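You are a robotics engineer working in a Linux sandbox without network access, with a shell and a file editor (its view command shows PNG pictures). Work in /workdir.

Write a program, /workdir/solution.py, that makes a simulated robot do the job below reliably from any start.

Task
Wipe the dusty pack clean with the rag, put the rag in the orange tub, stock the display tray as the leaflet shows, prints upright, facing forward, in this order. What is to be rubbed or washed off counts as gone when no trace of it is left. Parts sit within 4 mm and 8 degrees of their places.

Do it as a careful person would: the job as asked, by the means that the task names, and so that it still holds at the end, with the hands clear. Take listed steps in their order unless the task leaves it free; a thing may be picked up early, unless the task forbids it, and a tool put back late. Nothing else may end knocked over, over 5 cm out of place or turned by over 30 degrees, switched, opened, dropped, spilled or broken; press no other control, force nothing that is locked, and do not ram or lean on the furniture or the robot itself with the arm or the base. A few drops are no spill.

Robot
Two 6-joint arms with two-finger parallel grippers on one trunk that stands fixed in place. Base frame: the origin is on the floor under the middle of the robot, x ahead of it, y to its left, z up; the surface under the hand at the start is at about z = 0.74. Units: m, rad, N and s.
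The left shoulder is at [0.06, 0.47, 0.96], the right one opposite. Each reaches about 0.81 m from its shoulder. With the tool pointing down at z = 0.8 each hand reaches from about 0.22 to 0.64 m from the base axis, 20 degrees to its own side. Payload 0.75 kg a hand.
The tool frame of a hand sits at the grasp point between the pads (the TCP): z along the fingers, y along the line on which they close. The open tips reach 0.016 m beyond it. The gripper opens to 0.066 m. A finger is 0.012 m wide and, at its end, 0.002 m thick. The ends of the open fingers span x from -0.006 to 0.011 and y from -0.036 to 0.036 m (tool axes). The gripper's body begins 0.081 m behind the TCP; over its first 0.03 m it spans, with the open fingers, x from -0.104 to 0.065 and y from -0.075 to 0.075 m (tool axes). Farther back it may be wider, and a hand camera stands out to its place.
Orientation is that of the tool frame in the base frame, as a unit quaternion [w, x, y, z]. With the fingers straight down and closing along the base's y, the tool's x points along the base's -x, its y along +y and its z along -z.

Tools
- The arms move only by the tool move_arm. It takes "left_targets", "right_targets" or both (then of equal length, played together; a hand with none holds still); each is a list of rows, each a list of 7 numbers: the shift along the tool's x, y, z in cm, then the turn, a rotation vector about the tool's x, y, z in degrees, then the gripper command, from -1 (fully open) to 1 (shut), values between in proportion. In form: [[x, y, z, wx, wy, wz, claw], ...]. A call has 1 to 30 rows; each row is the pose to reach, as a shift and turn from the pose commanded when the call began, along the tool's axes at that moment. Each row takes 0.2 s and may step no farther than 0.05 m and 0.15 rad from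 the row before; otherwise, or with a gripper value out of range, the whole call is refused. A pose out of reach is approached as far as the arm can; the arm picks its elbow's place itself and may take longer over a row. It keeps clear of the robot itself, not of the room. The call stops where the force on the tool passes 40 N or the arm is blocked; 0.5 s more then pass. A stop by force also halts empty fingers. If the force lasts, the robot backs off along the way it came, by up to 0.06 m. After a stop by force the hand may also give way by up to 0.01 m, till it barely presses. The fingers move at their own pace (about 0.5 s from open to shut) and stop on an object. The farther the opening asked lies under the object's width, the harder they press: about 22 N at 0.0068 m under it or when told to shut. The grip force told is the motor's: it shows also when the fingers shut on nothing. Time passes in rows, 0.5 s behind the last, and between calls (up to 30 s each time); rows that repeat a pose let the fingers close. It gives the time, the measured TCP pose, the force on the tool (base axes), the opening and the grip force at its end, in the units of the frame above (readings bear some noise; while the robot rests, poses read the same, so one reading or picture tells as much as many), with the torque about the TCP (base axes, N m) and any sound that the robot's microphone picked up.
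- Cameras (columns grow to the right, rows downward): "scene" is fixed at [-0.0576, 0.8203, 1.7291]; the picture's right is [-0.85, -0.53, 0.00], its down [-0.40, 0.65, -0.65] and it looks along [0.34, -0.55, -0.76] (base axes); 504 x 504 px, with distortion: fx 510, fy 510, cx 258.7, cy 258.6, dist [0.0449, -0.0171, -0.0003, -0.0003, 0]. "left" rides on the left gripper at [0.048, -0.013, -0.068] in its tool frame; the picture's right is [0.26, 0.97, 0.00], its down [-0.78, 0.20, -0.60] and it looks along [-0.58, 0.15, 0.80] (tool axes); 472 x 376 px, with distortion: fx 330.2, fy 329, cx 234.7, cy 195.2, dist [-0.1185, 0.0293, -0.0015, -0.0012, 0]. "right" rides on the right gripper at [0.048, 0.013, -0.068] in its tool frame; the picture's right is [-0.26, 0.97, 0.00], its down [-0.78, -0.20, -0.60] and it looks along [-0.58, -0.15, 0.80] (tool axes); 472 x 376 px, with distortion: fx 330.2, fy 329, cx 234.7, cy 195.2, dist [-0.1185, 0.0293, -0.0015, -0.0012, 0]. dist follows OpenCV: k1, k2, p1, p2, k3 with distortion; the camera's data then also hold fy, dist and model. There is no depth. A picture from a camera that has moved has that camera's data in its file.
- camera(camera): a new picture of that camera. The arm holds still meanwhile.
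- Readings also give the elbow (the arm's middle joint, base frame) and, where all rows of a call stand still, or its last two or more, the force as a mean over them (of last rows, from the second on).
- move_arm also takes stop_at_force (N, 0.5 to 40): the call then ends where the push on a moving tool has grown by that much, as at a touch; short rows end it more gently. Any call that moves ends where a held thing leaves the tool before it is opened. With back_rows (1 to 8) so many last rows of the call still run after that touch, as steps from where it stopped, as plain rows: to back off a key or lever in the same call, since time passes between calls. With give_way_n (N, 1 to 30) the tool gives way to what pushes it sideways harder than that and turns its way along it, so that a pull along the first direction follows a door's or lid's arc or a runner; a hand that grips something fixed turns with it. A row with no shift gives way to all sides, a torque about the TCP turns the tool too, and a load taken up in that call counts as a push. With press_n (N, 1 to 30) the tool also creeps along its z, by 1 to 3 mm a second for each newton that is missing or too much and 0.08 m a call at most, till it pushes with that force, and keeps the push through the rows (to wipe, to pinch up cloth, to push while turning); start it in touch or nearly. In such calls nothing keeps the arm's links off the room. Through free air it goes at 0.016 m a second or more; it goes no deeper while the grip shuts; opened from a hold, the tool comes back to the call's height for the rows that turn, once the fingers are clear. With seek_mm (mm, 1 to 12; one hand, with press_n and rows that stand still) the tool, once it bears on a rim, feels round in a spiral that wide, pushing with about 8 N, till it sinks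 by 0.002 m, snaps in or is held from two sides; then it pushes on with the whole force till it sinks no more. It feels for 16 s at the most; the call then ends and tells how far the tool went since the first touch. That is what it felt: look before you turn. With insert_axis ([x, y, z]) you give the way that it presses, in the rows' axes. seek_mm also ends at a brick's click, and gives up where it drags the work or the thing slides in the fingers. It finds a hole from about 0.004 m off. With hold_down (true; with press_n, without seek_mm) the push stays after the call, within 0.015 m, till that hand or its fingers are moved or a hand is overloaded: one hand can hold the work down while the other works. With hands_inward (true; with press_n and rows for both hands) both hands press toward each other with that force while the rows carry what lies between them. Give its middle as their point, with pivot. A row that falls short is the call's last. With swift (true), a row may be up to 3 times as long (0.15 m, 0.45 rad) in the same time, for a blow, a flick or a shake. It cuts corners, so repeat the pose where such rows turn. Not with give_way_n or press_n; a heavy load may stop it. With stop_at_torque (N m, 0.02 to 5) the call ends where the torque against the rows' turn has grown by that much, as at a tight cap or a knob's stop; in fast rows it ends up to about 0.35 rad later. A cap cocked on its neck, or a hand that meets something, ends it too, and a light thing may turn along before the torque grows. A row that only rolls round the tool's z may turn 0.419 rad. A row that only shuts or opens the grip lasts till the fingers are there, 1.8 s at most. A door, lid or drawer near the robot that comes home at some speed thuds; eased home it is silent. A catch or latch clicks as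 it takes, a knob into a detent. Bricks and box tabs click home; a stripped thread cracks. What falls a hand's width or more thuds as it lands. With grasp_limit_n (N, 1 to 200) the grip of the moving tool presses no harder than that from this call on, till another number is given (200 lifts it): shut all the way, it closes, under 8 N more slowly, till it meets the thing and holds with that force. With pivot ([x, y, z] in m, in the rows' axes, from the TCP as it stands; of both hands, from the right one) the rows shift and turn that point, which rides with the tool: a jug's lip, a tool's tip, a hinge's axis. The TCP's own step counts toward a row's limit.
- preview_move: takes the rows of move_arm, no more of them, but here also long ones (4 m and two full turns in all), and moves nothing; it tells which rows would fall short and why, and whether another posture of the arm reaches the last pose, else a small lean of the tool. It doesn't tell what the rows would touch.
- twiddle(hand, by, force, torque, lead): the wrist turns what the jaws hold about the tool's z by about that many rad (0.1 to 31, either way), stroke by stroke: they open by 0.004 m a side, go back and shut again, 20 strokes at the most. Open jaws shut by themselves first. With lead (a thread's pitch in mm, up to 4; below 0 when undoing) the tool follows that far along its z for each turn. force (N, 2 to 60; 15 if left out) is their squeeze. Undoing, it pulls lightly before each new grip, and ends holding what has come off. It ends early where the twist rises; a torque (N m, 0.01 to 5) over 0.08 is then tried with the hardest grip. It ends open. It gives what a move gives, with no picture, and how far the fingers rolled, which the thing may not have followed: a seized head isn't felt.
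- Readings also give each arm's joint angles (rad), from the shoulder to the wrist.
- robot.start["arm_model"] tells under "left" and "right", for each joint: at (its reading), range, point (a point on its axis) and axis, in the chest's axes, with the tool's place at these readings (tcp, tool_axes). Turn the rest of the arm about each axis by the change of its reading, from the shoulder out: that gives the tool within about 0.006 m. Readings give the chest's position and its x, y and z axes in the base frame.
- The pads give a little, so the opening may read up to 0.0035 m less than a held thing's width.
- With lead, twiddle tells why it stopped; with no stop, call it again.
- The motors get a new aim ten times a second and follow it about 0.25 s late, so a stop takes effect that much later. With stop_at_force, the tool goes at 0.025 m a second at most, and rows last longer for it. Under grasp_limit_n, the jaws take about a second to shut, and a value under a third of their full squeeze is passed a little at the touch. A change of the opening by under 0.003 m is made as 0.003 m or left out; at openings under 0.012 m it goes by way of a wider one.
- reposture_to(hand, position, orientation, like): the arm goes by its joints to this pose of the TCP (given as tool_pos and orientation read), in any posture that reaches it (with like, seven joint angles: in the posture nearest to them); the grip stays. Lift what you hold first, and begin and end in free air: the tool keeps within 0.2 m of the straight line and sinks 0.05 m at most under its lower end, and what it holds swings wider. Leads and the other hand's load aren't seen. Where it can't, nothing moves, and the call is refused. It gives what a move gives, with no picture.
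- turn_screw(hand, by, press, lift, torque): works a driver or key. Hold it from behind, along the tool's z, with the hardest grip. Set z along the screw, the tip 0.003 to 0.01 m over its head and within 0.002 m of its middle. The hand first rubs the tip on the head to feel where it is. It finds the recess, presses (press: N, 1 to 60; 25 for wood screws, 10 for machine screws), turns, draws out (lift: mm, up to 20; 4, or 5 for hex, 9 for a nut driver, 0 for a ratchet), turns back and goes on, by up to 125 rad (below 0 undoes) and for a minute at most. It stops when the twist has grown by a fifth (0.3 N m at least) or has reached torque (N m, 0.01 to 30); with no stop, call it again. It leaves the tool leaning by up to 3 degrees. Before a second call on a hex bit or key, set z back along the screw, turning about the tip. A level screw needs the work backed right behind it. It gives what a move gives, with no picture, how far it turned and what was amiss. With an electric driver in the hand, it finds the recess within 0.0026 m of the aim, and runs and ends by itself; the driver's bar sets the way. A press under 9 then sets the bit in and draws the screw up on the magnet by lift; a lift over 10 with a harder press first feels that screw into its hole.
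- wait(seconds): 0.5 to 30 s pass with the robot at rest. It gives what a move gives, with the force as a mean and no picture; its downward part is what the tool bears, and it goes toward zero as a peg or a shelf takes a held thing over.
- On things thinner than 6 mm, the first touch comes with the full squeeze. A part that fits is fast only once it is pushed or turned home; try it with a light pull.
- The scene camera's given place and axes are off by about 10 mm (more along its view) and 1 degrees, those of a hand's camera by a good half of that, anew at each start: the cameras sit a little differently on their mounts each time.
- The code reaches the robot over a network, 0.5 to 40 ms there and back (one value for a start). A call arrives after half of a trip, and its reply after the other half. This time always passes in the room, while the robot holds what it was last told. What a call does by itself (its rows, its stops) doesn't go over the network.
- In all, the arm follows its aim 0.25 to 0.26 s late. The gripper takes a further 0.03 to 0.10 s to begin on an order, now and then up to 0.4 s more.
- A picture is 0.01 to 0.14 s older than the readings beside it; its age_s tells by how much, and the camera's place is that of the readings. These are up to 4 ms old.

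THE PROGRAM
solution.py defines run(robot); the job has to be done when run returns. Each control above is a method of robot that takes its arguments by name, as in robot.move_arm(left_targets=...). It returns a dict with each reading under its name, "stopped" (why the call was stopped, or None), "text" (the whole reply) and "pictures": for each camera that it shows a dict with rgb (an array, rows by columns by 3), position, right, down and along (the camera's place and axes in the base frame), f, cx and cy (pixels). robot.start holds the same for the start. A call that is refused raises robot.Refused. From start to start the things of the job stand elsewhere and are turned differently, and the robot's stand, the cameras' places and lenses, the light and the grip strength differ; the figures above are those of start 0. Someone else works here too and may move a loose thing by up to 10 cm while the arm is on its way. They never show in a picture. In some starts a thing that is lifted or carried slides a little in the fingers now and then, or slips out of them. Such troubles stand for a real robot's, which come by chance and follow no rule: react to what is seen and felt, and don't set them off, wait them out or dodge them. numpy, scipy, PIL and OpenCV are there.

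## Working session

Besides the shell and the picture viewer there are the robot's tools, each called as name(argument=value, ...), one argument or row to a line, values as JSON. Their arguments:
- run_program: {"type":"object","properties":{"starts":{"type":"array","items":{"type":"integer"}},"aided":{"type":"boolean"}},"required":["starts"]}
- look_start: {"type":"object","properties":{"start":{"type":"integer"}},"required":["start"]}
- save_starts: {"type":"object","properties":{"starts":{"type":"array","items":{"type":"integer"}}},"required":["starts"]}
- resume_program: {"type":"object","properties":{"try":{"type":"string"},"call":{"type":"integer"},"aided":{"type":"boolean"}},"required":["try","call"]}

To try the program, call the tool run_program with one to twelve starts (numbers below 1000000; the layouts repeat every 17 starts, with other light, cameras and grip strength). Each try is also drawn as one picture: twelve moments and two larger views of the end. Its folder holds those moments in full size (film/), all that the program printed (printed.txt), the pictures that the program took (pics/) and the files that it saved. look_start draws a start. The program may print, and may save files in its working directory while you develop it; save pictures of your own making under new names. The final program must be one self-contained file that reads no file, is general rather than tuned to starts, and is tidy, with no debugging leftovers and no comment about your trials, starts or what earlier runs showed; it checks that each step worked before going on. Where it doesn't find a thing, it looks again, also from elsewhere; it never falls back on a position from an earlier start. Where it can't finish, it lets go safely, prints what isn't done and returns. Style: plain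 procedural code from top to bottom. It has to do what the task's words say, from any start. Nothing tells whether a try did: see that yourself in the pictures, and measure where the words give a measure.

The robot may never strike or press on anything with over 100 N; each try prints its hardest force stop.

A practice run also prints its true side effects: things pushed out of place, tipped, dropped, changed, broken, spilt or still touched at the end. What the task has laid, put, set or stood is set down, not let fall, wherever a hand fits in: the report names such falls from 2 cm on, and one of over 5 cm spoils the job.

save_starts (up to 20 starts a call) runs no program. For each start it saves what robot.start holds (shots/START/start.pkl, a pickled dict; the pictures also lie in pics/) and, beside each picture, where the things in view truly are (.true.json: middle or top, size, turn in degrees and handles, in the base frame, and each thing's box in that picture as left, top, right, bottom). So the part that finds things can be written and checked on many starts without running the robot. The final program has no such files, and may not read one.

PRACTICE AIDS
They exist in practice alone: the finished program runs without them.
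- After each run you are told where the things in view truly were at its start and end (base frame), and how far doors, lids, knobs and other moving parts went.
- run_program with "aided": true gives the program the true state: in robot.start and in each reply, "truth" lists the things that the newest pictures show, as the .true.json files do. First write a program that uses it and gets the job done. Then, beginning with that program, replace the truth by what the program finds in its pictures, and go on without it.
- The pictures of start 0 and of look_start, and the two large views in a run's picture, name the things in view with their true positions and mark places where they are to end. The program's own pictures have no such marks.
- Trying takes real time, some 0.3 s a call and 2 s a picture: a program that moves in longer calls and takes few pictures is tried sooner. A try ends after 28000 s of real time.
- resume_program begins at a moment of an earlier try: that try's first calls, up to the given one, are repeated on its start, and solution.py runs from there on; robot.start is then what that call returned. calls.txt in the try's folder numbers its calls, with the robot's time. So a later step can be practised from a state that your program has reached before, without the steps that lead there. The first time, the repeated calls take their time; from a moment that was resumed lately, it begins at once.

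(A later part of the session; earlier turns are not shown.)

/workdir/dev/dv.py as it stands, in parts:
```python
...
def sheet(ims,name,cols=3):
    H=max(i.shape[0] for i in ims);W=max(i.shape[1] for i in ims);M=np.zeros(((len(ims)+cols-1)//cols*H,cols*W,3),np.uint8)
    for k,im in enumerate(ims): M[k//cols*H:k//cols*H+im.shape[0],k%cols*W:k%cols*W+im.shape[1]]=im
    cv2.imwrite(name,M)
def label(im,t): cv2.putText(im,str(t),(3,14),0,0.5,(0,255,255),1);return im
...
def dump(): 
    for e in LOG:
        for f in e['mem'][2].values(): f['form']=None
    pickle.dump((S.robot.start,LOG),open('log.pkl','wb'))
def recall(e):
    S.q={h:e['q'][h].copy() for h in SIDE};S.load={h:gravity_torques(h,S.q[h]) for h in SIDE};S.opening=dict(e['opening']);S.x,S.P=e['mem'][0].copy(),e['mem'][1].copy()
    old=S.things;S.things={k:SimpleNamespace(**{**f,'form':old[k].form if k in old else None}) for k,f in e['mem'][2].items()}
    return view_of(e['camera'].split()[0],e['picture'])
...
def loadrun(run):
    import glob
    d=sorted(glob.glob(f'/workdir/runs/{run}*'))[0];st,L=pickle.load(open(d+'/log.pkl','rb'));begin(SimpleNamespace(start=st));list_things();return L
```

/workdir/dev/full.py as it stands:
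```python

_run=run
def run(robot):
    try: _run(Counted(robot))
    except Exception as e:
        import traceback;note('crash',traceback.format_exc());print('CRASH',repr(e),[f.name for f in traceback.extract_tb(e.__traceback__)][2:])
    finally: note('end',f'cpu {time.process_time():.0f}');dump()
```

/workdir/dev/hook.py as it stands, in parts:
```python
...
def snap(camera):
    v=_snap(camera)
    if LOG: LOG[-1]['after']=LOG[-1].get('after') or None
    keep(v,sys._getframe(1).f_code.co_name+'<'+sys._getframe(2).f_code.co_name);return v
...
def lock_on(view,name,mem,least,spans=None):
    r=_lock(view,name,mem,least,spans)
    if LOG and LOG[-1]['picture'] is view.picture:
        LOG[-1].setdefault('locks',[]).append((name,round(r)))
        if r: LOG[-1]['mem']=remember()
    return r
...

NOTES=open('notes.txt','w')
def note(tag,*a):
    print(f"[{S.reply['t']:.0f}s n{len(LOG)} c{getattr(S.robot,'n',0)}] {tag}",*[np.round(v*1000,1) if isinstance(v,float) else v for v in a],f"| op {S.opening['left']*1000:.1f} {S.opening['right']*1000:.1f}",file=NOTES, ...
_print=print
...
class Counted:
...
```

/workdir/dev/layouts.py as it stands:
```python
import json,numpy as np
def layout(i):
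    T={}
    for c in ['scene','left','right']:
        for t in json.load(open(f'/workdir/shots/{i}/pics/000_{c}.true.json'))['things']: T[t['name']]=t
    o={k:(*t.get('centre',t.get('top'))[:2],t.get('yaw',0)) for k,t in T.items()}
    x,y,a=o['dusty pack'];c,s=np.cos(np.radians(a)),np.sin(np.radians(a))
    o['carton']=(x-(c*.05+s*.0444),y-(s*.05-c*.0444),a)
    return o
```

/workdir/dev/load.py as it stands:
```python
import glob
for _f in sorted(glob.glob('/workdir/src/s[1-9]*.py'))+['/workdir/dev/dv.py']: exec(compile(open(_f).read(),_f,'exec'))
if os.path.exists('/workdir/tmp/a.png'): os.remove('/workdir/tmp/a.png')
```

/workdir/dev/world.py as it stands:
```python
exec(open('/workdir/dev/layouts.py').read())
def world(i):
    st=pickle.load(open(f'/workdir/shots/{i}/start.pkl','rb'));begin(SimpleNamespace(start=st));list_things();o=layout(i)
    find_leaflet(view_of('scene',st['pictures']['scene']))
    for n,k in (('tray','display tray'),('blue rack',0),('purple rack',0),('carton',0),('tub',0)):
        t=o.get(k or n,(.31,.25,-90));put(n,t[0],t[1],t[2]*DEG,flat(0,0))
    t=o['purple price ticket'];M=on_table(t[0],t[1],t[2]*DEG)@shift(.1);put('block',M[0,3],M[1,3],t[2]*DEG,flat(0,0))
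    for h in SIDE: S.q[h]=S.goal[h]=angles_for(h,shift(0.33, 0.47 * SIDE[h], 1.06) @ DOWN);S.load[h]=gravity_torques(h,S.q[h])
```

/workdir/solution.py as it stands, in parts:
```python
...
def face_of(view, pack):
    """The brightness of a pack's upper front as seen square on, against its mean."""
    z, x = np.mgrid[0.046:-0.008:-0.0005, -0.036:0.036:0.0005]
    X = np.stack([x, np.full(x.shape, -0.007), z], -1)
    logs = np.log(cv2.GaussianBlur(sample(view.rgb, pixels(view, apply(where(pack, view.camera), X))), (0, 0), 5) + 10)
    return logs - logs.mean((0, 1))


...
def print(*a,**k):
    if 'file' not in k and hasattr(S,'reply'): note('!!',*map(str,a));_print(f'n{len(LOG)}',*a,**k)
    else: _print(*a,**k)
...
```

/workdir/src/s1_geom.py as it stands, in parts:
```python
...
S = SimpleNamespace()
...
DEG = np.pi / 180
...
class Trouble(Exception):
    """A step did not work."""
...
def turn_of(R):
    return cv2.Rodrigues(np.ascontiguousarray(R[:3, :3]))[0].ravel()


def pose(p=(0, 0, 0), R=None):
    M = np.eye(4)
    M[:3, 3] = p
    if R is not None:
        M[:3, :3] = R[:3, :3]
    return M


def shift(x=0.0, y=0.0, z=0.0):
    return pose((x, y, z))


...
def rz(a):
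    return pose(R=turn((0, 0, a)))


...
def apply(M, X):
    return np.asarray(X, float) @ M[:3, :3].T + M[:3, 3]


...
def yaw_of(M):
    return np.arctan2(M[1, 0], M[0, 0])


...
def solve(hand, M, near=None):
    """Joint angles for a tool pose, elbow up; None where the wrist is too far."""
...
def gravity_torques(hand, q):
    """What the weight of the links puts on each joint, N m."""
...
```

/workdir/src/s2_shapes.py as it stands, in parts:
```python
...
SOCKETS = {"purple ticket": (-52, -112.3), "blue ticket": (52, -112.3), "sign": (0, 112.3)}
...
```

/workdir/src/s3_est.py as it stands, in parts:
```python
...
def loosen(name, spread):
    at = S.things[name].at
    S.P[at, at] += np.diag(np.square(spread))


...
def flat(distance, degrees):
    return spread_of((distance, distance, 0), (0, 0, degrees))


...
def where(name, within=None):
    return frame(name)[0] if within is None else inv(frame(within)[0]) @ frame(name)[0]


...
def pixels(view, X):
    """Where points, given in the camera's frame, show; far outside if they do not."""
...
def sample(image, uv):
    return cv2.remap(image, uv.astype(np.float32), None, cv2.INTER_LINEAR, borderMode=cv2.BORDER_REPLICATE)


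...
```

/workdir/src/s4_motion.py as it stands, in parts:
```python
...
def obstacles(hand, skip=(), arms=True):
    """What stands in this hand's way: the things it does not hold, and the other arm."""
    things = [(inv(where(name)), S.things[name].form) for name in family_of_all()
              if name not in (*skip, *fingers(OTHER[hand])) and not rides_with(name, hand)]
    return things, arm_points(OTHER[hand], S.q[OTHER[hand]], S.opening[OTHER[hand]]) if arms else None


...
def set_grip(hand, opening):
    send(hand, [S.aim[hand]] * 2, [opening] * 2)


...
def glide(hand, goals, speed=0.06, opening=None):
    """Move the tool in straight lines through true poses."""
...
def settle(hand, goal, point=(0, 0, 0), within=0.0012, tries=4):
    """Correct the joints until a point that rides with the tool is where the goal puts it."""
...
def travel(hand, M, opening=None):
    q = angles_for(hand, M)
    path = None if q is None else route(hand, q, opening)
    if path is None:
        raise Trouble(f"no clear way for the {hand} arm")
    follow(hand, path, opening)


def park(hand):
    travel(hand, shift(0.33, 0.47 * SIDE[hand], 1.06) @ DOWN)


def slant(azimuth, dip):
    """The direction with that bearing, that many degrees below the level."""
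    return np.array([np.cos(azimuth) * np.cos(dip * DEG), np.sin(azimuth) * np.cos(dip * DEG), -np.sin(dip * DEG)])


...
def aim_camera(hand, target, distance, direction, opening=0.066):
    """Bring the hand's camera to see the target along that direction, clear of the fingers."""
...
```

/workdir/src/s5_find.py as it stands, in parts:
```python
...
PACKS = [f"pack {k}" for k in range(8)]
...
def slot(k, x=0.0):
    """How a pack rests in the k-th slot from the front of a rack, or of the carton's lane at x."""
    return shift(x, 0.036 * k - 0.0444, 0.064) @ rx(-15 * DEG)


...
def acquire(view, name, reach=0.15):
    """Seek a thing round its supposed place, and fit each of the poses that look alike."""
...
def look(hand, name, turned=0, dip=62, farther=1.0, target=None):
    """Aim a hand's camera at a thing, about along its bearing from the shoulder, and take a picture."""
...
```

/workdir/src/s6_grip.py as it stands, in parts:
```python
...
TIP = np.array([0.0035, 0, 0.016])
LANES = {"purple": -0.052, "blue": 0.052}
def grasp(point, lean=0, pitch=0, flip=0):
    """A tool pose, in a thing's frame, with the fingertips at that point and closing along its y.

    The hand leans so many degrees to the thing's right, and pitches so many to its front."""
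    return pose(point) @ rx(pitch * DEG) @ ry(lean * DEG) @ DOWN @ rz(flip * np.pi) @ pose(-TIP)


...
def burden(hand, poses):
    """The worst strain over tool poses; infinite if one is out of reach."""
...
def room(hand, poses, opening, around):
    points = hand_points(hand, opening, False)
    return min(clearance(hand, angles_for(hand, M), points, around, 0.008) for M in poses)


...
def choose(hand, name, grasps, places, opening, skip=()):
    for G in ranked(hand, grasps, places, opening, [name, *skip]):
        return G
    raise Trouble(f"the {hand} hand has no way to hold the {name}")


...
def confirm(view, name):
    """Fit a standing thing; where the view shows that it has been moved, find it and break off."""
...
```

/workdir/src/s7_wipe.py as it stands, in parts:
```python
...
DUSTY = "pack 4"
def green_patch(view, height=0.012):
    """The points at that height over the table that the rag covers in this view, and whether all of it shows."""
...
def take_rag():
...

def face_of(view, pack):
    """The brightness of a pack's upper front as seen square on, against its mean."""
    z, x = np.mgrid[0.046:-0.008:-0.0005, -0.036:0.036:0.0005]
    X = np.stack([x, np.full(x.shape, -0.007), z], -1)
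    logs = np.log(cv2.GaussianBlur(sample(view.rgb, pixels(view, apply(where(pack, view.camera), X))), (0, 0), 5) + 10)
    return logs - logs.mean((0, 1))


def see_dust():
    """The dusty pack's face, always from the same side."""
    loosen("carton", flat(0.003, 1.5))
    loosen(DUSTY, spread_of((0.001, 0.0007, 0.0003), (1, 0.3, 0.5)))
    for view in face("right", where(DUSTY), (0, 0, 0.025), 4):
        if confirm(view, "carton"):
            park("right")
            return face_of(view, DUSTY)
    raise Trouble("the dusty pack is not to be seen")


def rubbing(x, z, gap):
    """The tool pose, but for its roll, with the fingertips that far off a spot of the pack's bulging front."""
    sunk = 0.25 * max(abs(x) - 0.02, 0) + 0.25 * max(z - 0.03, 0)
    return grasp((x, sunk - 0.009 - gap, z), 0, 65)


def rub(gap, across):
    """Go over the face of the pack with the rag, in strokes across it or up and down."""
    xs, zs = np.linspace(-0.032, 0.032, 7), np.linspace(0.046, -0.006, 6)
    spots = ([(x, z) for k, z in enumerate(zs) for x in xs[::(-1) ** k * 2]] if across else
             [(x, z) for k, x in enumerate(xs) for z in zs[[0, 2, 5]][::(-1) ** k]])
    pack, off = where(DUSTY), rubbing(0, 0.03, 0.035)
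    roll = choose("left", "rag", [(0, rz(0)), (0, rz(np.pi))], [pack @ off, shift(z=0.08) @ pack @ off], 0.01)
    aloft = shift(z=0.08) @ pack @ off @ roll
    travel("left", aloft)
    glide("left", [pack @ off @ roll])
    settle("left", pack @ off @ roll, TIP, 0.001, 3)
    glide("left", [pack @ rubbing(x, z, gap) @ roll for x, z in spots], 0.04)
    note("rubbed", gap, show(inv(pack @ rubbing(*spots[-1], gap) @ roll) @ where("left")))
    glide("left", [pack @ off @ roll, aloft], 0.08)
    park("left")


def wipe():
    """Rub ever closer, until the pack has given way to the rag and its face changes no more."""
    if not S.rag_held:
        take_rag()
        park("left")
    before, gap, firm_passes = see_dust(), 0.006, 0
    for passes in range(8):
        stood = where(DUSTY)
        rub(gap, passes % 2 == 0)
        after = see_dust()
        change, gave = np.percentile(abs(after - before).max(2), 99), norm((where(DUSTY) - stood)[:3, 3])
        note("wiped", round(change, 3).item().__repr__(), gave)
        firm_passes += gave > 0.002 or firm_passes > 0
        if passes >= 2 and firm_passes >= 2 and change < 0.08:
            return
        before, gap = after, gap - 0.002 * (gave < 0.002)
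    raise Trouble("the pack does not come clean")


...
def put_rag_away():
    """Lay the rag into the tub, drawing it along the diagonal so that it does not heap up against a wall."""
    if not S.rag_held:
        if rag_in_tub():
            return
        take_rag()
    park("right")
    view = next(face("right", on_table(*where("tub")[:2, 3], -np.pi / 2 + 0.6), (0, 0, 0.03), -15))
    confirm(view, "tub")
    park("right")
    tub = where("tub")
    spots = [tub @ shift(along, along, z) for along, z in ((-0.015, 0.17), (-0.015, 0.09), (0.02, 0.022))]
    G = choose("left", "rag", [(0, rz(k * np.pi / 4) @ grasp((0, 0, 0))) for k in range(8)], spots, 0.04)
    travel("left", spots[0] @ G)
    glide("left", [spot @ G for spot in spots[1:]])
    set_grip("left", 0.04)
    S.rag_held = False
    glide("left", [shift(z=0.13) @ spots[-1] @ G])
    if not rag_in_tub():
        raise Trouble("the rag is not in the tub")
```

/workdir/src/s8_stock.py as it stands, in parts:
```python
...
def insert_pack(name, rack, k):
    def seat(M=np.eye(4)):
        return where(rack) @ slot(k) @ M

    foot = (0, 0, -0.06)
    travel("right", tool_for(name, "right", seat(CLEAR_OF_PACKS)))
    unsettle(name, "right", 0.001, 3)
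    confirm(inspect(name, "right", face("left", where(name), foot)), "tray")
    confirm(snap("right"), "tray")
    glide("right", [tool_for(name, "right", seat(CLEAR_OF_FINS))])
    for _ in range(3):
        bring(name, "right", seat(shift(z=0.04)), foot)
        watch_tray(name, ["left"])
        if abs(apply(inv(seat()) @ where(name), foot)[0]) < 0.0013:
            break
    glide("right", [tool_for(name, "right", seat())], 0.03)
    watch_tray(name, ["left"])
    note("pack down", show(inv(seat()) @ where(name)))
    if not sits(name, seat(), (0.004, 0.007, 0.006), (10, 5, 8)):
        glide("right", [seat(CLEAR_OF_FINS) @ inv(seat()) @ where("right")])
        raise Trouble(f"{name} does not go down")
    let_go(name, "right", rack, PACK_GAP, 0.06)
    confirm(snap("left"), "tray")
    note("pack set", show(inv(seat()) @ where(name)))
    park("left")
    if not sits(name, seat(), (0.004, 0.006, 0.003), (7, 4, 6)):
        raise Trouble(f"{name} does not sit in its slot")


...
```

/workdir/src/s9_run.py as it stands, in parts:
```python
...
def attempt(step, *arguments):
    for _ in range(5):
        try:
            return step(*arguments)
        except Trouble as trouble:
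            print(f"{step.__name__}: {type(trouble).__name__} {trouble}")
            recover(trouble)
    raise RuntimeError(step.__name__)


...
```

run_program(
  starts=[0,5],
)

```text
start 0: the program ran to its end; ended at 1723 s after 589 calls; force stops 0; side effects: ct rag is still touched; picture: runs/019_start0/film.png
truly, at the start (base frame, m): dusty pack middle [0.465, 0.126, 0.804], turned -88.0 degrees; display tray middle [0.436, -0.083, 0.767], turned -83.0 degrees; purple rack middle [0.475, -0.573, 0.767], turned -155.0 degrees; new sweet cracker pack middle [0.497, 0.227, 0.804], turned -88.0 degrees; new sweet cracker pack middle [0.533, 0.228, 0.804], turned -88.0 degrees; new sweet cracker pack middle [0.573, 0.13, 0.804], turned -88.0 degrees; purple price ticket middle [0.318, -0.274, 0.785], turned -104.0 degrees; blue rack middle [0.49, -0.313, 0.767], turned -105.0 degrees; new salted cracker pack middle [0.461, 0.226, 0.804], turned -88.0 degrees; new salted cracker pack middle [0.501, 0.127, 0.804], turned -88.0 degrees; new salted cracker pack middle [0.537, 0.128, 0.804], turned -88.0 degrees; new salted cracker pack middle [0.569, 0.23, 0.804], turned -88.0 degrees; blue price ticket middle [0.299, -0.351, 0.785], turned -104.0 degrees; red sign middle [0.274, -0.459, 0.83], turned -104.0 degrees; teal tray middle [0.402, 0.78, 0.757], turned -90.0 degrees; ticket block middle [0.294, -0.371, 0.757], turned -104.0 degrees
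truly, at the end (base frame, m): rag middle [0.331, 0.465, 1.01], its own corners [[0.355, 0.524, 0.972], [0.347, 0.409, 0.947], [0.295, 0.461, 0.959], [0.262, 0.47, 1.028]], 27% lying open; dusty pack middle [0.544, 0.106, 0.804], turned -71.0 degrees; tub top [0.311, 0.27, 0.744], turned -92.0 degrees; display tray middle [0.437, -0.089, 0.767], turned -84.0 degrees; purple rack middle [0.475, -0.573, 0.767], turned -155.0 degrees; new sweet cracker pack middle [0.545, 0.214, 0.804], turned -71.0 degrees; new sweet cracker pack middle [0.579, 0.226, 0.804], turned -71.0 degrees; purple price ticket middle [0.318, -0.274, 0.785], turned -104.0 degrees; blue rack middle [0.49, -0.313, 0.767], turned -105.0 degrees; new salted cracker pack middle [0.511, 0.202, 0.804], turned -71.0 degrees; new salted cracker pack middle [0.577, 0.12, 0.804], turned -71.0 degrees; new salted cracker pack middle [0.611, 0.131, 0.804], turned -71.0 degrees; new salted cracker pack middle [0.613, 0.237, 0.804], turned -71.0 degrees; blue price ticket middle [0.299, -0.351, 0.785], turned -104.0 degrees; red sign middle [0.274, -0.459, 0.83], turned -104.0 degrees; ticket block middle [0.294, -0.371, 0.757], turned -104.0 degrees
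n37 wipe: Trouble the pack does not come clean
n46 wipe: Trouble the pack does not come clean
n55 wipe: Trouble the pack does not come clean
n64 wipe: Trouble the pack does not come clean
n73 wipe: Trouble the pack does not come clean
n73 CRASH RuntimeError('wipe') ['attempt']

start 5: the program ran to its end; ended at 913 s after 310 calls; force stops 0; side effects: ct rag is still touched; picture: runs/019_start5/film.png
truly, at the start (base frame, m): rag middle [0.382, 0.212, 0.752], its own corners [[0.468, 0.266, 0.747], [0.409, 0.209, 0.743], [0.325, 0.122, 0.743], [0.338, 0.269, 0.743]], 50% lying open; dusty pack middle [0.551, 0.223, 0.804], turned -90.0 degrees; tub top [0.402, 0.399, 0.744], turned -99.0 degrees; display tray middle [0.517, 0.011, 0.767], turned -82.0 degrees; purple rack middle [0.593, -0.416, 0.767], turned 168.0 degrees; new sweet cracker pack middle [0.588, 0.322, 0.804], turned -90.0 degrees; new sweet cracker pack middle [0.624, 0.322, 0.804], turned -90.0 degrees; new sweet cracker pack middle [0.659, 0.222, 0.804], turned -90.0 degrees; purple price ticket middle [0.354, -0.227, 0.785], turned -78.0 degrees; blue rack middle [0.604, -0.222, 0.767], turned -98.0 degrees; new salted cracker pack middle [0.552, 0.323, 0.804], turned -90.0 degrees; new salted cracker pack middle [0.587, 0.222, 0.804], turned -90.0 degrees; new salted cracker pack middle [0.623, 0.222, 0.804], turned -90.0 degrees; new salted cracker pack middle [0.66, 0.322, 0.804], turned -90.0 degrees; blue price ticket middle [0.371, -0.305, 0.785], turned -78.0 degrees; red sign middle [0.397, -0.412, 0.83], turned -78.0 degrees
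truly, at the end (base frame, m): rag middle [0.326, 0.465, 1.015], its own corners [[0.351, 0.498, 0.974], [0.331, 0.417, 0.954], [0.309, 0.482, 0.959], [0.256, 0.474, 1.021]], 26% lying open; dusty pack middle [0.638, 0.226, 0.804], turned -82.0 degrees; tub top [0.402, 0.399, 0.744], turned -99.0 degrees; display tray middle [0.517, 0.011, 0.767], turned -82.0 degrees; purple rack middle [0.593, -0.416, 0.767], turned 168.0 degrees; new sweet cracker pack middle [0.66, 0.331, 0.804], turned -82.0 degrees; new sweet cracker pack middle [0.696, 0.336, 0.804], turned -82.0 degrees; new sweet cracker pack middle [0.745, 0.242, 0.804], turned -82.0 degrees; purple price ticket middle [0.354, -0.227, 0.785], turned -78.0 degrees; blue rack middle [0.604, -0.222, 0.767], turned -98.0 degrees; new salted cracker pack middle [0.625, 0.326, 0.804], turned -82.0 degrees; new salted cracker pack middle [0.674, 0.232, 0.804], turned -82.0 degrees; new salted cracker pack middle [0.71, 0.237, 0.804], turned -82.0 degrees; new salted cracker pack middle [0.732, 0.341, 0.804], turned -82.0 degrees; blue price ticket middle [0.371, -0.305, 0.785], turned -78.0 degrees; red sign middle [0.397, -0.412, 0.83], turned -78.0 degrees
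n36 wipe: Trouble the pack does not come clean
n45 wipe: Trouble the pack does not come clean
n49 CRASH StopIteration() ['attempt', 'put_rag_away']
```

```bash
cd /workdir && head -24 runs/019_start0/notes.txt | cut -c1-150; echo; grep -v rubbed runs/019_start5/notes.txt | cut -c1-130 | head -30; cat > tmp/x5.py <<'E'
exec(open('/workdir/dev/load.py').read())
ims=[]
for run in ('019_start0','019_start5'):
    L=loadrun(run);n=0
    for i,e in enumerate(L):
        if 'see_dust' in e['tag'] and n<6:
            v=recall(e);z,x=np.mgrid[0.064:-0.025:-0.0004,-0.045:0.045:0.0004];X=np.stack([x,np.full(x.shape,-0.007),z],-1);n+=1
            ims.append(label(sample(v.rgb,pixels(v,apply(where('pack 4',v.camera),X)))[:,:,::-1].astype(np.uint8).copy(),f"{i} {e.get('locks')[0][1]}"))
sheet(ims,'tmp/a.png',6)
E
python tmp/x5.py
```

```text
[82s n24 c49] purple {'0': -2.0, '1': 2.0, '2': 2.0, '3': -1.83, '4': 2.0, '5': -2.0, '6': -2.0, '7': 2.0} | op 65.9 65.9
[99s n28 c60] rag lifted | op 11.9 65.9
[138s n29 c72] rubbed 6.0 [-8.5  2.3 -5.5 -0.5 -0.9  0.2] | op 10.1 65.9
[155s n30 c77] wiped 0.47699999809265137 7.8 | op 7.9 65.9
[179s n30 c85] rubbed 6.0 [-1.9  3.9 -2.3 -0.4 -0.5 -0.2] | op 7.6 65.9
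[196s n31 c90] wiped 0.4560000002384186 10.9 | op 6.8 65.9
[220s n31 c98] rubbed 6.0 [-7.  -2.1 -5.2 -0.2 -1.   0.3] | op 6.5 65.9
[237s n32 c103] wiped 0.9860000014305115 5.6 | op 6.1 65.9
[260s n32 c111] rubbed 6.0 [-2.3  7.2 -3.  -0.8 -0.7 -0.2] | op 5.8 65.9
[276s n33 c116] wiped 0.8090000152587891 4.9 | op 4.7 65.9
[300s n33 c124] rubbed 6.0 [-6.3  0.3 -4.4 -0.4 -0.8  0.1] | op 4.3 65.9
[316s n34 c129] wiped 1.0490000247955322 0.6 | op 4.3 65.9
[340s n34 c137] rubbed 4.0 [-2.1  4.5 -3.2 -0.6 -0.6 -0.3] | op 4.3 65.9
[356s n35 c142] wiped 0.19099999964237213 0.8 | op 4.3 65.9
[380s n35 c150] rubbed 2.0 [-5.4  0.2 -5.4 -0.2 -0.8  0.1] | op 4.3 65.9
[396s n36 c155] wiped 0.6729999780654907 1.1 | op 4.3 65.9
[420s n36 c163] rubbed 0.0 [-0.7  4.9 -3.2 -0.7 -0.3 -0.3] | op 4.3 65.9
[436s n37 c168] wiped 0.5289999842643738 4.3 | op 4.3 65.9
[436s n37 c168] !! wipe: Trouble the pack does not come clean | op 4.3 65.9
[469s n38 c179] rubbed 6.0 [-3.4 -0.5 -2.6 -0.  -0.2  0.2] | op 4.3 65.9
[484s n39 c184] wiped 0.11100000143051147 0.5 | op 4.3 65.9
[508s n39 c192] rubbed 4.0 [-0.5  2.2 -2.6 -0.2 -0.4  0. ] | op 4.3 65.9
[523s n40 c197] wiped 0.11800000071525574 0.4 | op 4.3 65.9
[548s n40 c205] rubbed 2.0 [-8.8  1.  -5.  -0.4 -1.   0.1] | op 4.3 65.9

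[79s n24 c49] purple {'0': -1.83, '1': 2.0, '2': 1.83, '3': -1.83, '4': 2.0, '5': -2.0, '6': -2.0, '7': 2.0} | op 66.0 66.0
[94s n27 c58] rag lifted | op 11.2 66.0
[148s n29 c72] wiped 1.3220000267028809 12.1 | op 8.2 66.0
[188s n30 c85] wiped 1.1829999685287476 12.4 | op 7.1 66.0
[229s n31 c98] wiped 0.921999990940094 12.5 | op 6.5 66.0
[270s n32 c111] wiped 0.6949999928474426 14.3 | op 4.8 66.0
[312s n33 c124] wiped 0.8709999918937683 7.4 | op 4.1 66.0
[354s n34 c137] wiped 0.12600000202655792 3.8 | op 4.1 66.0
[394s n35 c149] wiped 0.1120000034570694 4.6 | op 4.1 66.0
[435s n36 c162] wiped 0.10300000011920929 0.8 | op 4.1 66.0
[435s n36 c162] !! wipe: Trouble the pack does not come clean | op 4.1 66.0
[488s n38 c178] wiped 0.09200000017881393 0.1 | op 4.1 66.0
[528s n39 c191] wiped 0.09700000286102295 2.4 | op 4.1 66.0
[570s n40 c204] wiped 0.10300000011920929 2.4 | op 4.1 66.0
[609s n41 c214] wiped 0.10400000214576721 2.7 | op 4.1 66.0
[651s n42 c227] wiped 0.10899999737739563 2.5 | op 4.1 66.0
[692s n43 c240] wiped 0.12200000137090683 2.7 | op 4.1 66.0
[734s n44 c253] wiped 0.11999999731779099 2.1 | op 4.1 66.0
[775s n45 c266] wiped 0.13300000131130219 2.9 | op 4.1 66.0
[775s n45 c266] !! wipe: Trouble the pack does not come clean | op 4.1 66.0
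[829s n47 c283] wiped 0.10700000077486038 0.1 | op 4.1 66.0
[870s n48 c296] wiped 0.07500000298023224 4.5 | op 4.1 66.0
[912s n49 c309] wiped 0.07699999958276749 2.2 | op 4.1 66.0
[913s n49 c310] crash Traceback (most recent call last):
  File "solution.py", line 1938, in run
    try: _run(Counted(robot))
         ~~~~^^^^^^^^^^^^^^^^
  File "solution.py", line 1802, in run
    attempt(put_rag_away)
    ~~~~~~~^^^^^^^^^^^^^^
```

View /workdir/tmp/a.png

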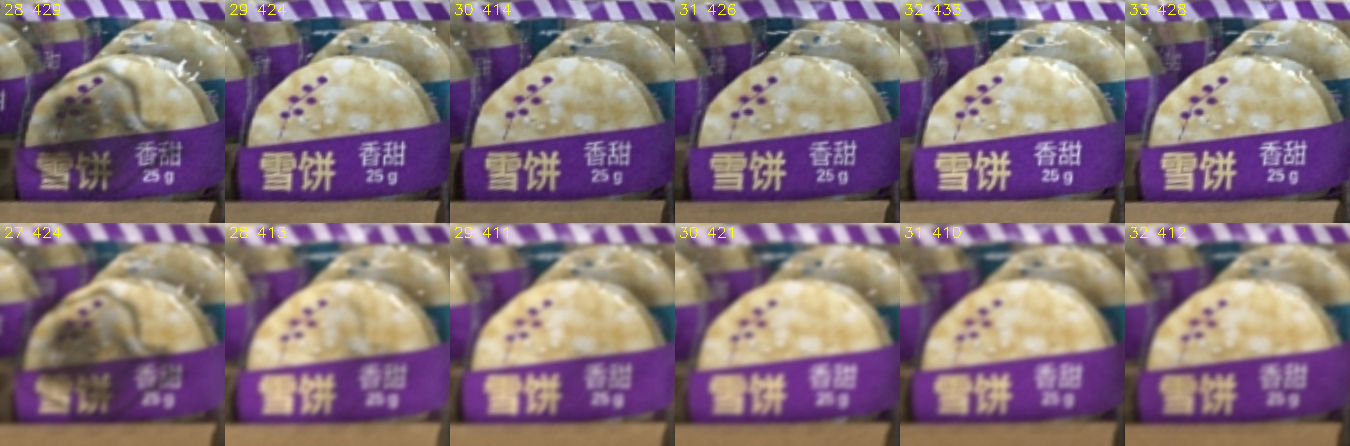

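```bash
cd /workdir && cat > tmp/x5.py <<'E'
exec(open('/workdir/dev/load.py').read())
ims=[];L=loadrun('017')
for i,n in ((22,'pack 4'),(25,'pack 4'),(26,'pack 4'),(34,'pack 1')):
    v=recall(L[i]);z,x=np.mgrid[0.065:-0.065:-0.00033,-0.045:0.045:0.00033];X=np.stack([x,np.full(x.shape,-0.007),z],-1)
    im=sample(v.rgb,pixels(v,apply(where(n,v.camera),X)))[:,:,::-1];im=np.clip(im*200/np.percentile(im,90),0,255).astype(np.uint8).copy();im[15::30,::6]=(0,255,255);ims.append(label(im,i))
sheet(ims,'tmp/a.png',4)
import glob
for run in ('019_start0','019_start5'):
    L=loadrun(run);F=[face_of(recall(e),'pack 4') for e in L if 'see_dust' in e['tag']][:9]
    print([[round(float(np.percentile(abs(a-b).max(2),p)),3) for p in (90,99)] for a,b in zip(F,F[1:])])
E
python tmp/x5.py; ls -l --time-style=full-iso runs/019_start0/solution.py runs/019_start0/log.pkl runs/019_start5/log.pkl | cut -c30-; tail -1 runs/019_start0/notes.txt
```

```text
[[0.429, 0.58], [0.038, 0.108], [0.112, 0.218], [0.049, 0.11], [0.088, 0.218], [0.031, 0.078], [0.026, 0.07], [0.047, 0.101]]
[[0.408, 0.583], [0.072, 0.116], [0.129, 0.255], [0.098, 0.306], [0.078, 0.167], [0.092, 0.112], [0.023, 0.052], [0.043, 0.118]]
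6038 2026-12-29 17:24:09.143706386 +0000 runs/019_start0/log.pkl
5215 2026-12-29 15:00:12.635163303 +0000 runs/019_start0/solution.py
3557 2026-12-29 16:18:45.919540911 +0000 runs/019_start5/log.pkl
[1723s n73 c589] end cpu 54 | op 4.3 65.9
```

View /workdir/tmp/a.png

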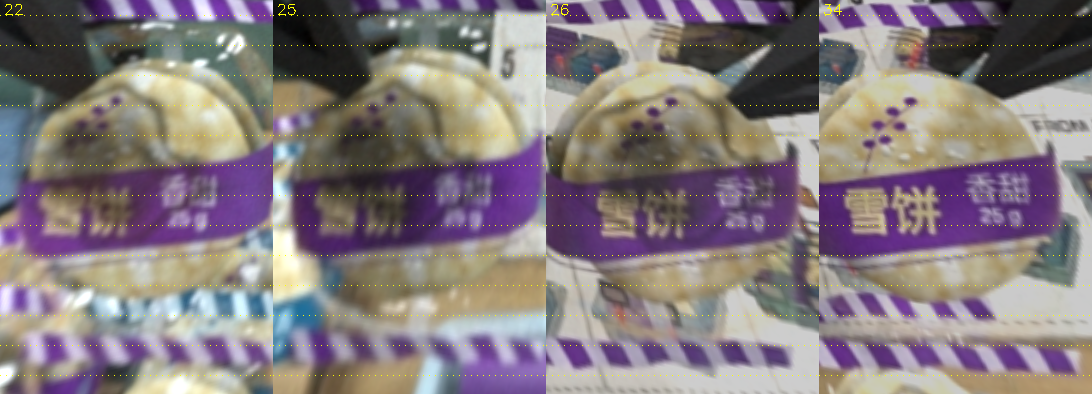

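```bash
cd /workdir && for r in runs/01[2-9]*; do a=$(stat -c %Y $r/solution.py); b=$(stat -c %Y $r/calls.txt); echo $r $(date -d @$a +%H:%M:%S) $((b-a))s real, $(tail -1 $r/calls.txt), $(grep -c camera $r/calls.txt) pics; done; ls -l --time-style=full-iso runs/019_start5/pics | awk '/png/{print substr($7,1,8),$9}' | sed -n '1p;10p;22,34p' | paste -sd' '; grep -n camera runs/019_start5/calls.txt | sed -n '1p;10p;22,34p' | awk '{print $2}' | paste -sd' '
```

```text
runs/012_start0 14:01:51 -1798552911s real, 37 60.0 s camera, 18 pics
runs/012_start11 14:01:50 -1798552910s real, 47 86.4 s camera, 23 pics
runs/013_start1 14:06:22 -1798553182s real, 54 90.0 s camera, 27 pics
runs/014_start1 14:10:59 -1798553459s real, 114 286.0 s move_arm, 36 pics
runs/015_start1 14:40:59 -1798555259s real, 60 105.5 s camera, 28 pics
runs/016_start1 14:43:29 -1798555409s real, 88 140.6 s reposture_to, 36 pics
runs/017_start1 14:46:03 -1798555563s real, 182 327.7 s camera, 64 pics
runs/018_start1 14:51:22 -1798555882s real, 202 306.2 s camera, 79 pics
runs/019_start0 15:00:12 -1798556412s real, 589 1723.2 s move_arm, 73 pics
runs/019_start5 15:00:12 -1798556412s real, 310 913.0 s move_arm, 49 pics
00:00:00 000_left.png 00:00:00 018_scene.png 00:00:00 047_left.png 00:00:00 049_left.png 00:00:00 052_left.png 00:00:00 054_scene.png 00:00:00 056_left.png 00:00:00 059_left.png 00:00:00 060_scene.png 00:00:00 062_left.png 00:00:00 065_left.png 00:00:00 075_right.png 00:00:00 090_right.png 00:00:00 107_right.png 00:00:00 123_right.png
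8.4 30.8 73.6 76.6 79.4 79.8 82.6 85.1 102.0 142.0 182.7 223.8 264.9 306.6 347.8
```

```bash
cd /workdir && for r in runs/01[1-9]*; do a=$(stat -c %Y $r/solution.py); b=$(stat -c %Y $r/log.pkl 2>/dev/null || echo $a); echo $r $((b-a))s real, $(tail -1 $r/calls.txt), $(grep -c camera $r/calls.txt) pics; done
```

```text
runs/011_start0 52s real, 37 57.3 s camera, 18 pics
runs/011_start11 50s real, 33 57.6 s camera, 16 pics
runs/012_start0 52s real, 37 60.0 s camera, 18 pics
runs/012_start11 77s real, 47 86.4 s camera, 23 pics
runs/013_start1 80s real, 54 90.0 s camera, 27 pics
runs/014_start1 1302s real, 114 286.0 s move_arm, 36 pics
runs/015_start1 87s real, 60 105.5 s camera, 28 pics
runs/016_start1 103s real, 88 140.6 s reposture_to, 36 pics
runs/017_start1 251s real, 182 327.7 s camera, 64 pics
runs/018_start1 211s real, 202 306.2 s camera, 79 pics
runs/019_start0 8637s real, 589 1723.2 s move_arm, 73 pics
runs/019_start5 4713s real, 310 913.0 s move_arm, 49 pics
```

```bash
cd /workdir
python - <<'E'
p='src/s7_wipe.py';s=open(p).read()
s=s[:s.index('def face_of')]+'''def face_of(view, pack):
    """The brightness of a pack's upper front as seen square on, against its mean."""
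    z, x = np.mgrid[0.036:-0.008:-0.0005, -0.03:0.03:0.0005]
    X = np.stack([x, np.full(x.shape, -0.007), z], -1)
    face = sample(view.rgb, pixels(view, apply(where(pack, view.camera), X))).mean(2)
    logs = np.log(cv2.GaussianBlur(face, (0, 0), 6) + 10)
    return logs - logs.mean()


def watch_dust():
    """Station the right camera where it sees the dusty pack past the wiping hand."""
    M = where(DUSTY)
    for aside, dip, distance in ((52, 32, 0.29), (62, 32, 0.29), (62, 22, 0.33), (72, 25, 0.33)):
        if aim_camera("right", apply(M, (0, 0, 0.02)), distance, slant(yaw_of(M) + (90 + aside) * DEG, dip)):
            return
    raise Trouble("the dusty pack cannot be watched")


def see_dust():
    loosen("carton", flat(0.003, 1.2))
    view = snap("right")
    confirm(view, "carton")
    return face_of(view, DUSTY)


def rubbing(x, z, gap):
    """The tool pose, but for its roll, with the fingertips that far off a spot of the pack's bulging front."""
    sunk = 0.25 * max(abs(x) - 0.02, 0) + 0.25 * max(z - 0.03, 0)
    return grasp((x, sunk - 0.009 - gap, z), 0, 65)


def strokes(across):
    xs, zs = np.linspace(-0.03, 0.03, 7), np.linspace(0.042, -0.005, 6)
    if across:
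        return [(x, z) for k, z in enumerate(zs) for x in xs[::(-1) ** k * 2]]
    return [(x, z) for k, x in enumerate(xs) for z in zs[[0, 2, 5]][::(-1) ** k]]


def wipe():
    """Rub a little deeper each time, until the pack has had several firm passes and its face changes no more."""
    watch_dust()
    before = see_dust()
    S.dust = before if S.dust is None else S.dust
    if not S.rag_held:
        take_rag()
    aside, gap, firm = rubbing(-0.03, 0.04, 0.06), 0.012, 0
    around = obstacles("left", PACKS)
    rolls = [roll for roll in (rz(0), rz(np.pi)) if burden("left", [where(DUSTY) @ aside @ roll]) < np.inf]
    roll = max(rolls, key=lambda roll: room("left", [where(DUSTY) @ rubbing(0.03, 0.04, gap) @ roll], 0.01, around))
    travel("left", shift(z=0.07) @ where(DUSTY) @ aside @ roll)
    glide("left", [where(DUSTY) @ aside @ roll], 0.1)
    settle("left", where(DUSTY) @ aside @ roll, TIP, 0.0015, 2)
    for passes in range(9):
        stood = where(DUSTY)
        glide("left", [stood @ rubbing(x, z, gap) @ roll for x, z in strokes(passes % 2 == 0)] + [stood @ aside @ roll])
        after, gave = see_dust(), max(where(DUSTY, None)[:3, 3] @ stood[:3, 1] - stood[:3, 3] @ stood[:3, 1], 0)
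        change, cleared = (np.percentile(after - earlier, 95) for earlier in (before, S.dust))
        note("wiped", gap, f"{change:.3f} {cleared:.3f}", gave)
        firm += gave > 0.002 or gap < 0.0055 or firm > 0
        if firm >= 4 and change < 0.35 * cleared:
            break
        before, gap = after, max(gap + gave - (0.002 if firm else 0.0035), 0.001)
    else:
        print("The wiping shows no clear end in the pictures.")
    glide("left", [shift(z=0.09) @ where("left")], 0.12)


def rag_in_tub():
    view = look("left", "tub", 0, 85)
    confirm(view, "tub")
    points = green_patch(view, 0.03)[0]
    share = 0 if points is None else (abs(apply(inv(where("tub")), points)[:, :2]).max(1) < 0.08).mean()
    note("rag in tub", str(share))
    return share > 0.97


def put_rag_away():
    """Lay the rag into the tub, drawing it along the diagonal so that it does not heap up against a wall."""
    if not S.rag_held:
        if rag_in_tub():
            return
        take_rag()
    view = snap("scene")
    if not lock_on(view, "tub", ["tub"], 30):
        acquire(view, "tub")
    spots = [where("tub") @ shift(along, along, z) for along, z in ((-0.015, 0.17), (-0.015, 0.09), (0.02, 0.022))]
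    turns = [rz(k * np.pi / 4) @ grasp((0, 0, 0)) for k in range(8)]
    G = choose("left", "rag", [(norm(turn_of(inv(where("left")) @ spots[0] @ G)), G) for G in turns], spots, 0.04)
    travel("left", spots[0] @ G)
    glide("left", [spot @ G for spot in spots[1:]])
    set_grip("left", 0.04)
    S.rag_held = False
    glide("left", [shift(z=0.13) @ spots[-1] @ G], 0.1)
    if not rag_in_tub():
        raise Trouble("the rag is not in the tub")
'''
s=s.replace('''        after, gave = see_dust(), max(where(DUSTY, None)[:3, 3] @ stood[:3, 1] - stood[:3, 3] @ stood[:3, 1], 0)
''','''        after = see_dust()
        gave = max((inv(stood) @ where(DUSTY))[1, 3], 0)
''')
open(p,'w').write(s)
p='src/s9_run.py';s=open(p).read()
s=s.replace("S.rag_held = False\n    survey","S.rag_held, S.dust = False, None\n    survey")
s=s.replace('''    park("left")
    attempt(draw_tray_near)''','''    park("left")
    park("right")
    attempt(draw_tray_near)''').replace("for _ in range(5):","for _ in range(3):")
open(p,'w').write(s)
s=open('dev/hook.py').read()
s=s.replace("NOTES=open('notes.txt','w')","NOTES=open('notes.txt','w');T0=time.time()").replace("""{S.reply['t']:.0f}s n""","""{S.reply['t']:.0f}s r{time.time()-T0:.0f} n""")
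open('dev/hook.py','w').write(s)
open('dev/full.py','w').write('''
_run=run
NO=int(os.getcwd().split('start')[-1]) if 'start' in os.getcwd() else 5000
class Done(Exception): pass
if NO<1000:
    def wipe(): pass
    def put_rag_away(): pass
elif NO<2000:
    def draw_tray_near():
        note('idle');S.robot.wait(seconds=10);note('idle');S.robot.wait(seconds=10);note('idle')
        for a,d in ((25,25),(5,30)):
            M=where(DUSTY)
            if aim_camera('right',apply(M,(0,0,.012)),.15,slant(yaw_of(M)+(90+a)*DEG,d)): confirm(snap('right'),'carton')
        raise Done
def final_truth():
    T=[t for c in ('scene',) for t in S.robot.camera(camera=c).get('truth',[])]
    P=lambda t:pose(t.get('centre',t.get('top')))@rz(t['yaw']*DEG)
    tr=[t for t in T if t['name']=='display tray']
    if not tr: return
    I=inv(P(tr[0])@shift(z=-.0272));out=[]
    seats=[shift(x,0,.003)@slot(k) for x in LANES.values() for k in range(4)]+[shift(x,0,.0302) for x in LANES.values()]+[shift(x/1000,y/1000,.0345+(.075 if n=='sign' else .03)) for n,(x,y) in SOCKETS.items()]
    for t in T:
        if any(w in t['name'] for w in('pack','rack','sign','price')):
            M=I@P(t);d=min((M[:3,3]-s[:3,3] for s in seats),key=norm)*1000;out.append(f"{t['name'].split()[-1][:2]}{d[0]:+.0f}{d[1]:+.0f}{d[2]:+.0f}/{yaw_of(M)/DEG:.0f}" if norm(d)<30 else t['name'].split()[-1][:2]+'?')
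    _print(*out)
def run(robot):
    try: _run(Counted(robot));final_truth()
    except Done: pass
    except Exception as e:
        import traceback;note('crash',traceback.format_exc());print('CRASH',repr(e),[f.name for f in traceback.extract_tb(e.__traceback__)][2:])
    finally: note('end',f'cpu {time.process_time():.0f}');dump()
''')
E
cat > tmp/x6.py <<'E'
exec(open('/workdir/dev/load.py').read());exec(open('dev/world.py').read())
def follow(hand,path,opening=None): S.q[hand]=S.goal[hand]=path[-1];S.load[hand]=gravity_torques(hand,path[-1])
for i in range(17):
    world(i);watch_dust();around=obstacles('left',PACKS);aside=rubbing(-.03,.04,.06)
    print(i,[(round(float(burden('left',[where(DUSTY)@M@r for M in (aside,rubbing(.03,-.005,0))])),1),round(room('left',[where(DUSTY)@rubbing(.03,z,g)@r for z,g in ((.04,.012),(.04,.04),(-.005,.01))],.01,around)*1000)) for r in (rz(0),rz(np.pi)) if burden('left',[where(DUSTY)@aside@r])<9],end=' ')
E
python tmp/x6.py; ./mk.sh dev/dv.py dev/hook.py dev/full.py; (cd tmp; python -c "import sys;sys.path.insert(0,'..');import solution")
```

```text
0 [(0.3, 0), (0.8, 12)] 1 [(0.2, 0), (0.8, 12)] 2 [(0.5, -1), (0.7, 12)] 3 [(0.2, -2), (1.0, 12)] 4 [(0.4, 0), (1.1, 12)] 5 [(0.6, 1), (1.0, 12)] 6 [(0.5, 0), (0.7, 12)] Traceback (most recent call last):
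  File "/workdir/tmp/x6.py", line 5, in <module>
    print(i,[(round(float(burden('left',[where(DUSTY)@M@r for M in (aside,rubbing(.03,-.005,0))])),1),round(room('left',[where(DUSTY)@rubbing(.03,z,g)@r for z,g in ((.04,.012),(.04,.04),(-.005,.01))],.01,around)*1000)) for r in (rz(0),rz(np.pi)) if burden('left',[where(DUSTY)@aside@r])<9],end=' ')
                                                                                                            ~~~~^^^^^^^^^^^^^^^^^^^^^^^^^^^^^^^^^^^^^^^^^^^^^^^^^^^^^^^^^^^^^^^^^^^^^^^^^^^^^^^^^^^^^^^^^^^^^^^^^^^
  File "/workdir/src/s6_grip.py", line 62, in room
    return min(clearance(hand, angles_for(hand, M), points, around, 0.008) for M in poses)
  File "/workdir/src/s6_grip.py", line 62, in <genexpr>
    return min(clearance(hand, angles_for(hand, M), points, around, 0.008) for M in poses)
               ~~~~~~~~~^^^^^^^^^^^^^^^^^^^^^^^^^^^^^^^^^^^^^^^^^^^^^^^^^^
  File "/workdir/src/s4_motion.py", line 61, in clearance
    joints = chain(hand, q)[1]
             ~~~~~^^^^^^^^^
  File "/workdir/src/s1_geom.py", line 147, in chain
    R = R @ turn(axis * q[k])
                        ~^^^
TypeError: 'NoneType' object is not subscriptable
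```

```bash
cd /workdir && cat > tmp/x6.py <<'E'
exec(open('/workdir/dev/load.py').read());exec(open('dev/world.py').read())
for i in (0,5,7,11,15,16):
    world(i)
    print(i,[solve('left',where(DUSTY)@rubbing(x,z,g)@r)[2:] for r in (rz(0),rz(np.pi)) for x,z,g in ((.03,.04,.04),(-.03,.04,.06),(.03,-.005,-.015))])
E
python tmp/x6.py | sed 's/array//g'
```

```text
0 [([ 1.72, -1.19,  0.83,  0.38]), ([ 1.99, -1.31,  0.78,  0.52]), ([ 1.63, -1.3 ,  0.75,  0.46]), ([ 1.72, -1.19,  0.83, -2.77]), ([ 1.99, -1.31,  0.78, -2.62]), ([ 1.63, -1.3 ,  0.75, -2.68])]
5 [([ 1.86, -1.42,  0.57,  0.37]), ([ 2.09, -1.63,  0.5 ,  0.54]), ([ 1.73, -1.57,  0.52,  0.5 ]), ([ 1.86, -1.42,  0.57, -2.77]), ([ 2.09, -1.63,  0.5 , -2.6 ]), ([ 1.73, -1.57,  0.52, -2.64])]
7 [([ 1.67, -1.29,  0.56,  0.19]), ([ 1.91, -1.5 ,  0.48,  0.37]), ([ 1.52, -1.39,  0.5 ,  0.27]), ([ 1.67, -1.29,  0.56, -2.95]), ([ 1.91, -1.5 ,  0.48, -2.77]), ([ 1.52, -1.39,  0.5 , -2.88])]
11 [([ 1.75, -1.3 ,  0.64,  0.3 ]), ([ 2.  , -1.48,  0.57,  0.46]), ([ 1.62, -1.42,  0.58,  0.39]), ([ 1.75, -1.3 ,  0.64, -2.84]), ([ 2.  , -1.48,  0.57, -2.68]), ([ 1.62, -1.42,  0.58, -2.75])]
15 [([ 1.41, -1.11,  0.74,  0.09]), ([ 1.71, -1.27,  0.65,  0.26]), ([ 1.26, -1.15,  0.68,  0.1 ]), ([ 1.41, -1.11,  0.74, -3.05]), ([ 1.71, -1.27,  0.65, -2.88]), ([ 1.26, -1.15,  0.68, -3.04])]
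16 [([ 1.62, -1.22,  0.68,  0.22]), ([ 1.89, -1.39,  0.6 ,  0.38]), ([ 1.49, -1.31,  0.61,  0.28]), ([ 1.62, -1.22,  0.68, -2.92]), ([ 1.89, -1.39,  0.6 , -2.76]), ([ 1.49, -1.31,  0.61, -2.86])]
```

```bash
cd /workdir && python - <<'E'
p='src/s7_wipe.py';s=open(p).read()
s=s.replace("((52, 32, 0.29), (62, 32, 0.29), (62, 22, 0.33), (72, 25, 0.33))","((60, 26, 0.32), (65, 20, 0.34), (70, 25, 0.36))")
a=s.index('    around = obstacles("left", PACKS)');b=s.index('    travel("left", shift(z=0.07) @ where(DUSTY)')
s=s[:a]+s[b:].replace(" @ roll","")
s=s.replace("The tool pose, but for its roll, with","The tool pose with")
open(p,'w').write(s)
E
cat > tmp/x6.py <<'E'
exec(open('/workdir/dev/load.py').read());exec(open('dev/world.py').read())
def follow(hand,path,opening=None): S.q[hand]=S.goal[hand]=path[-1];S.load[hand]=gravity_torques(hand,path[-1])
for i in range(17):
    world(i);watch_dust();around=([],obstacles('left',PACKS)[1]);aside=rubbing(-.03,.04,.06)
    print(i,round(room('left',[where(DUSTY)@rubbing(.03,z,g) for z,g in ((.04,.012),(.04,.04),(-.005,.01))],.01,around)*1000),end=', ')
E
python tmp/x6.py; ./mk.sh dev/dv.py dev/hook.py dev/full.py; (cd tmp; python -c "import sys;sys.path.insert(0,'..');import solution")
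```

```text
0 16, 1 17, 2 18, 3 15, 4 17, 5 18, 6 17, 7 16, 8 17, 9 15, 10 15, 11 17, 12 17, 13 17, 14 16, 15 17, 16 17, 
```

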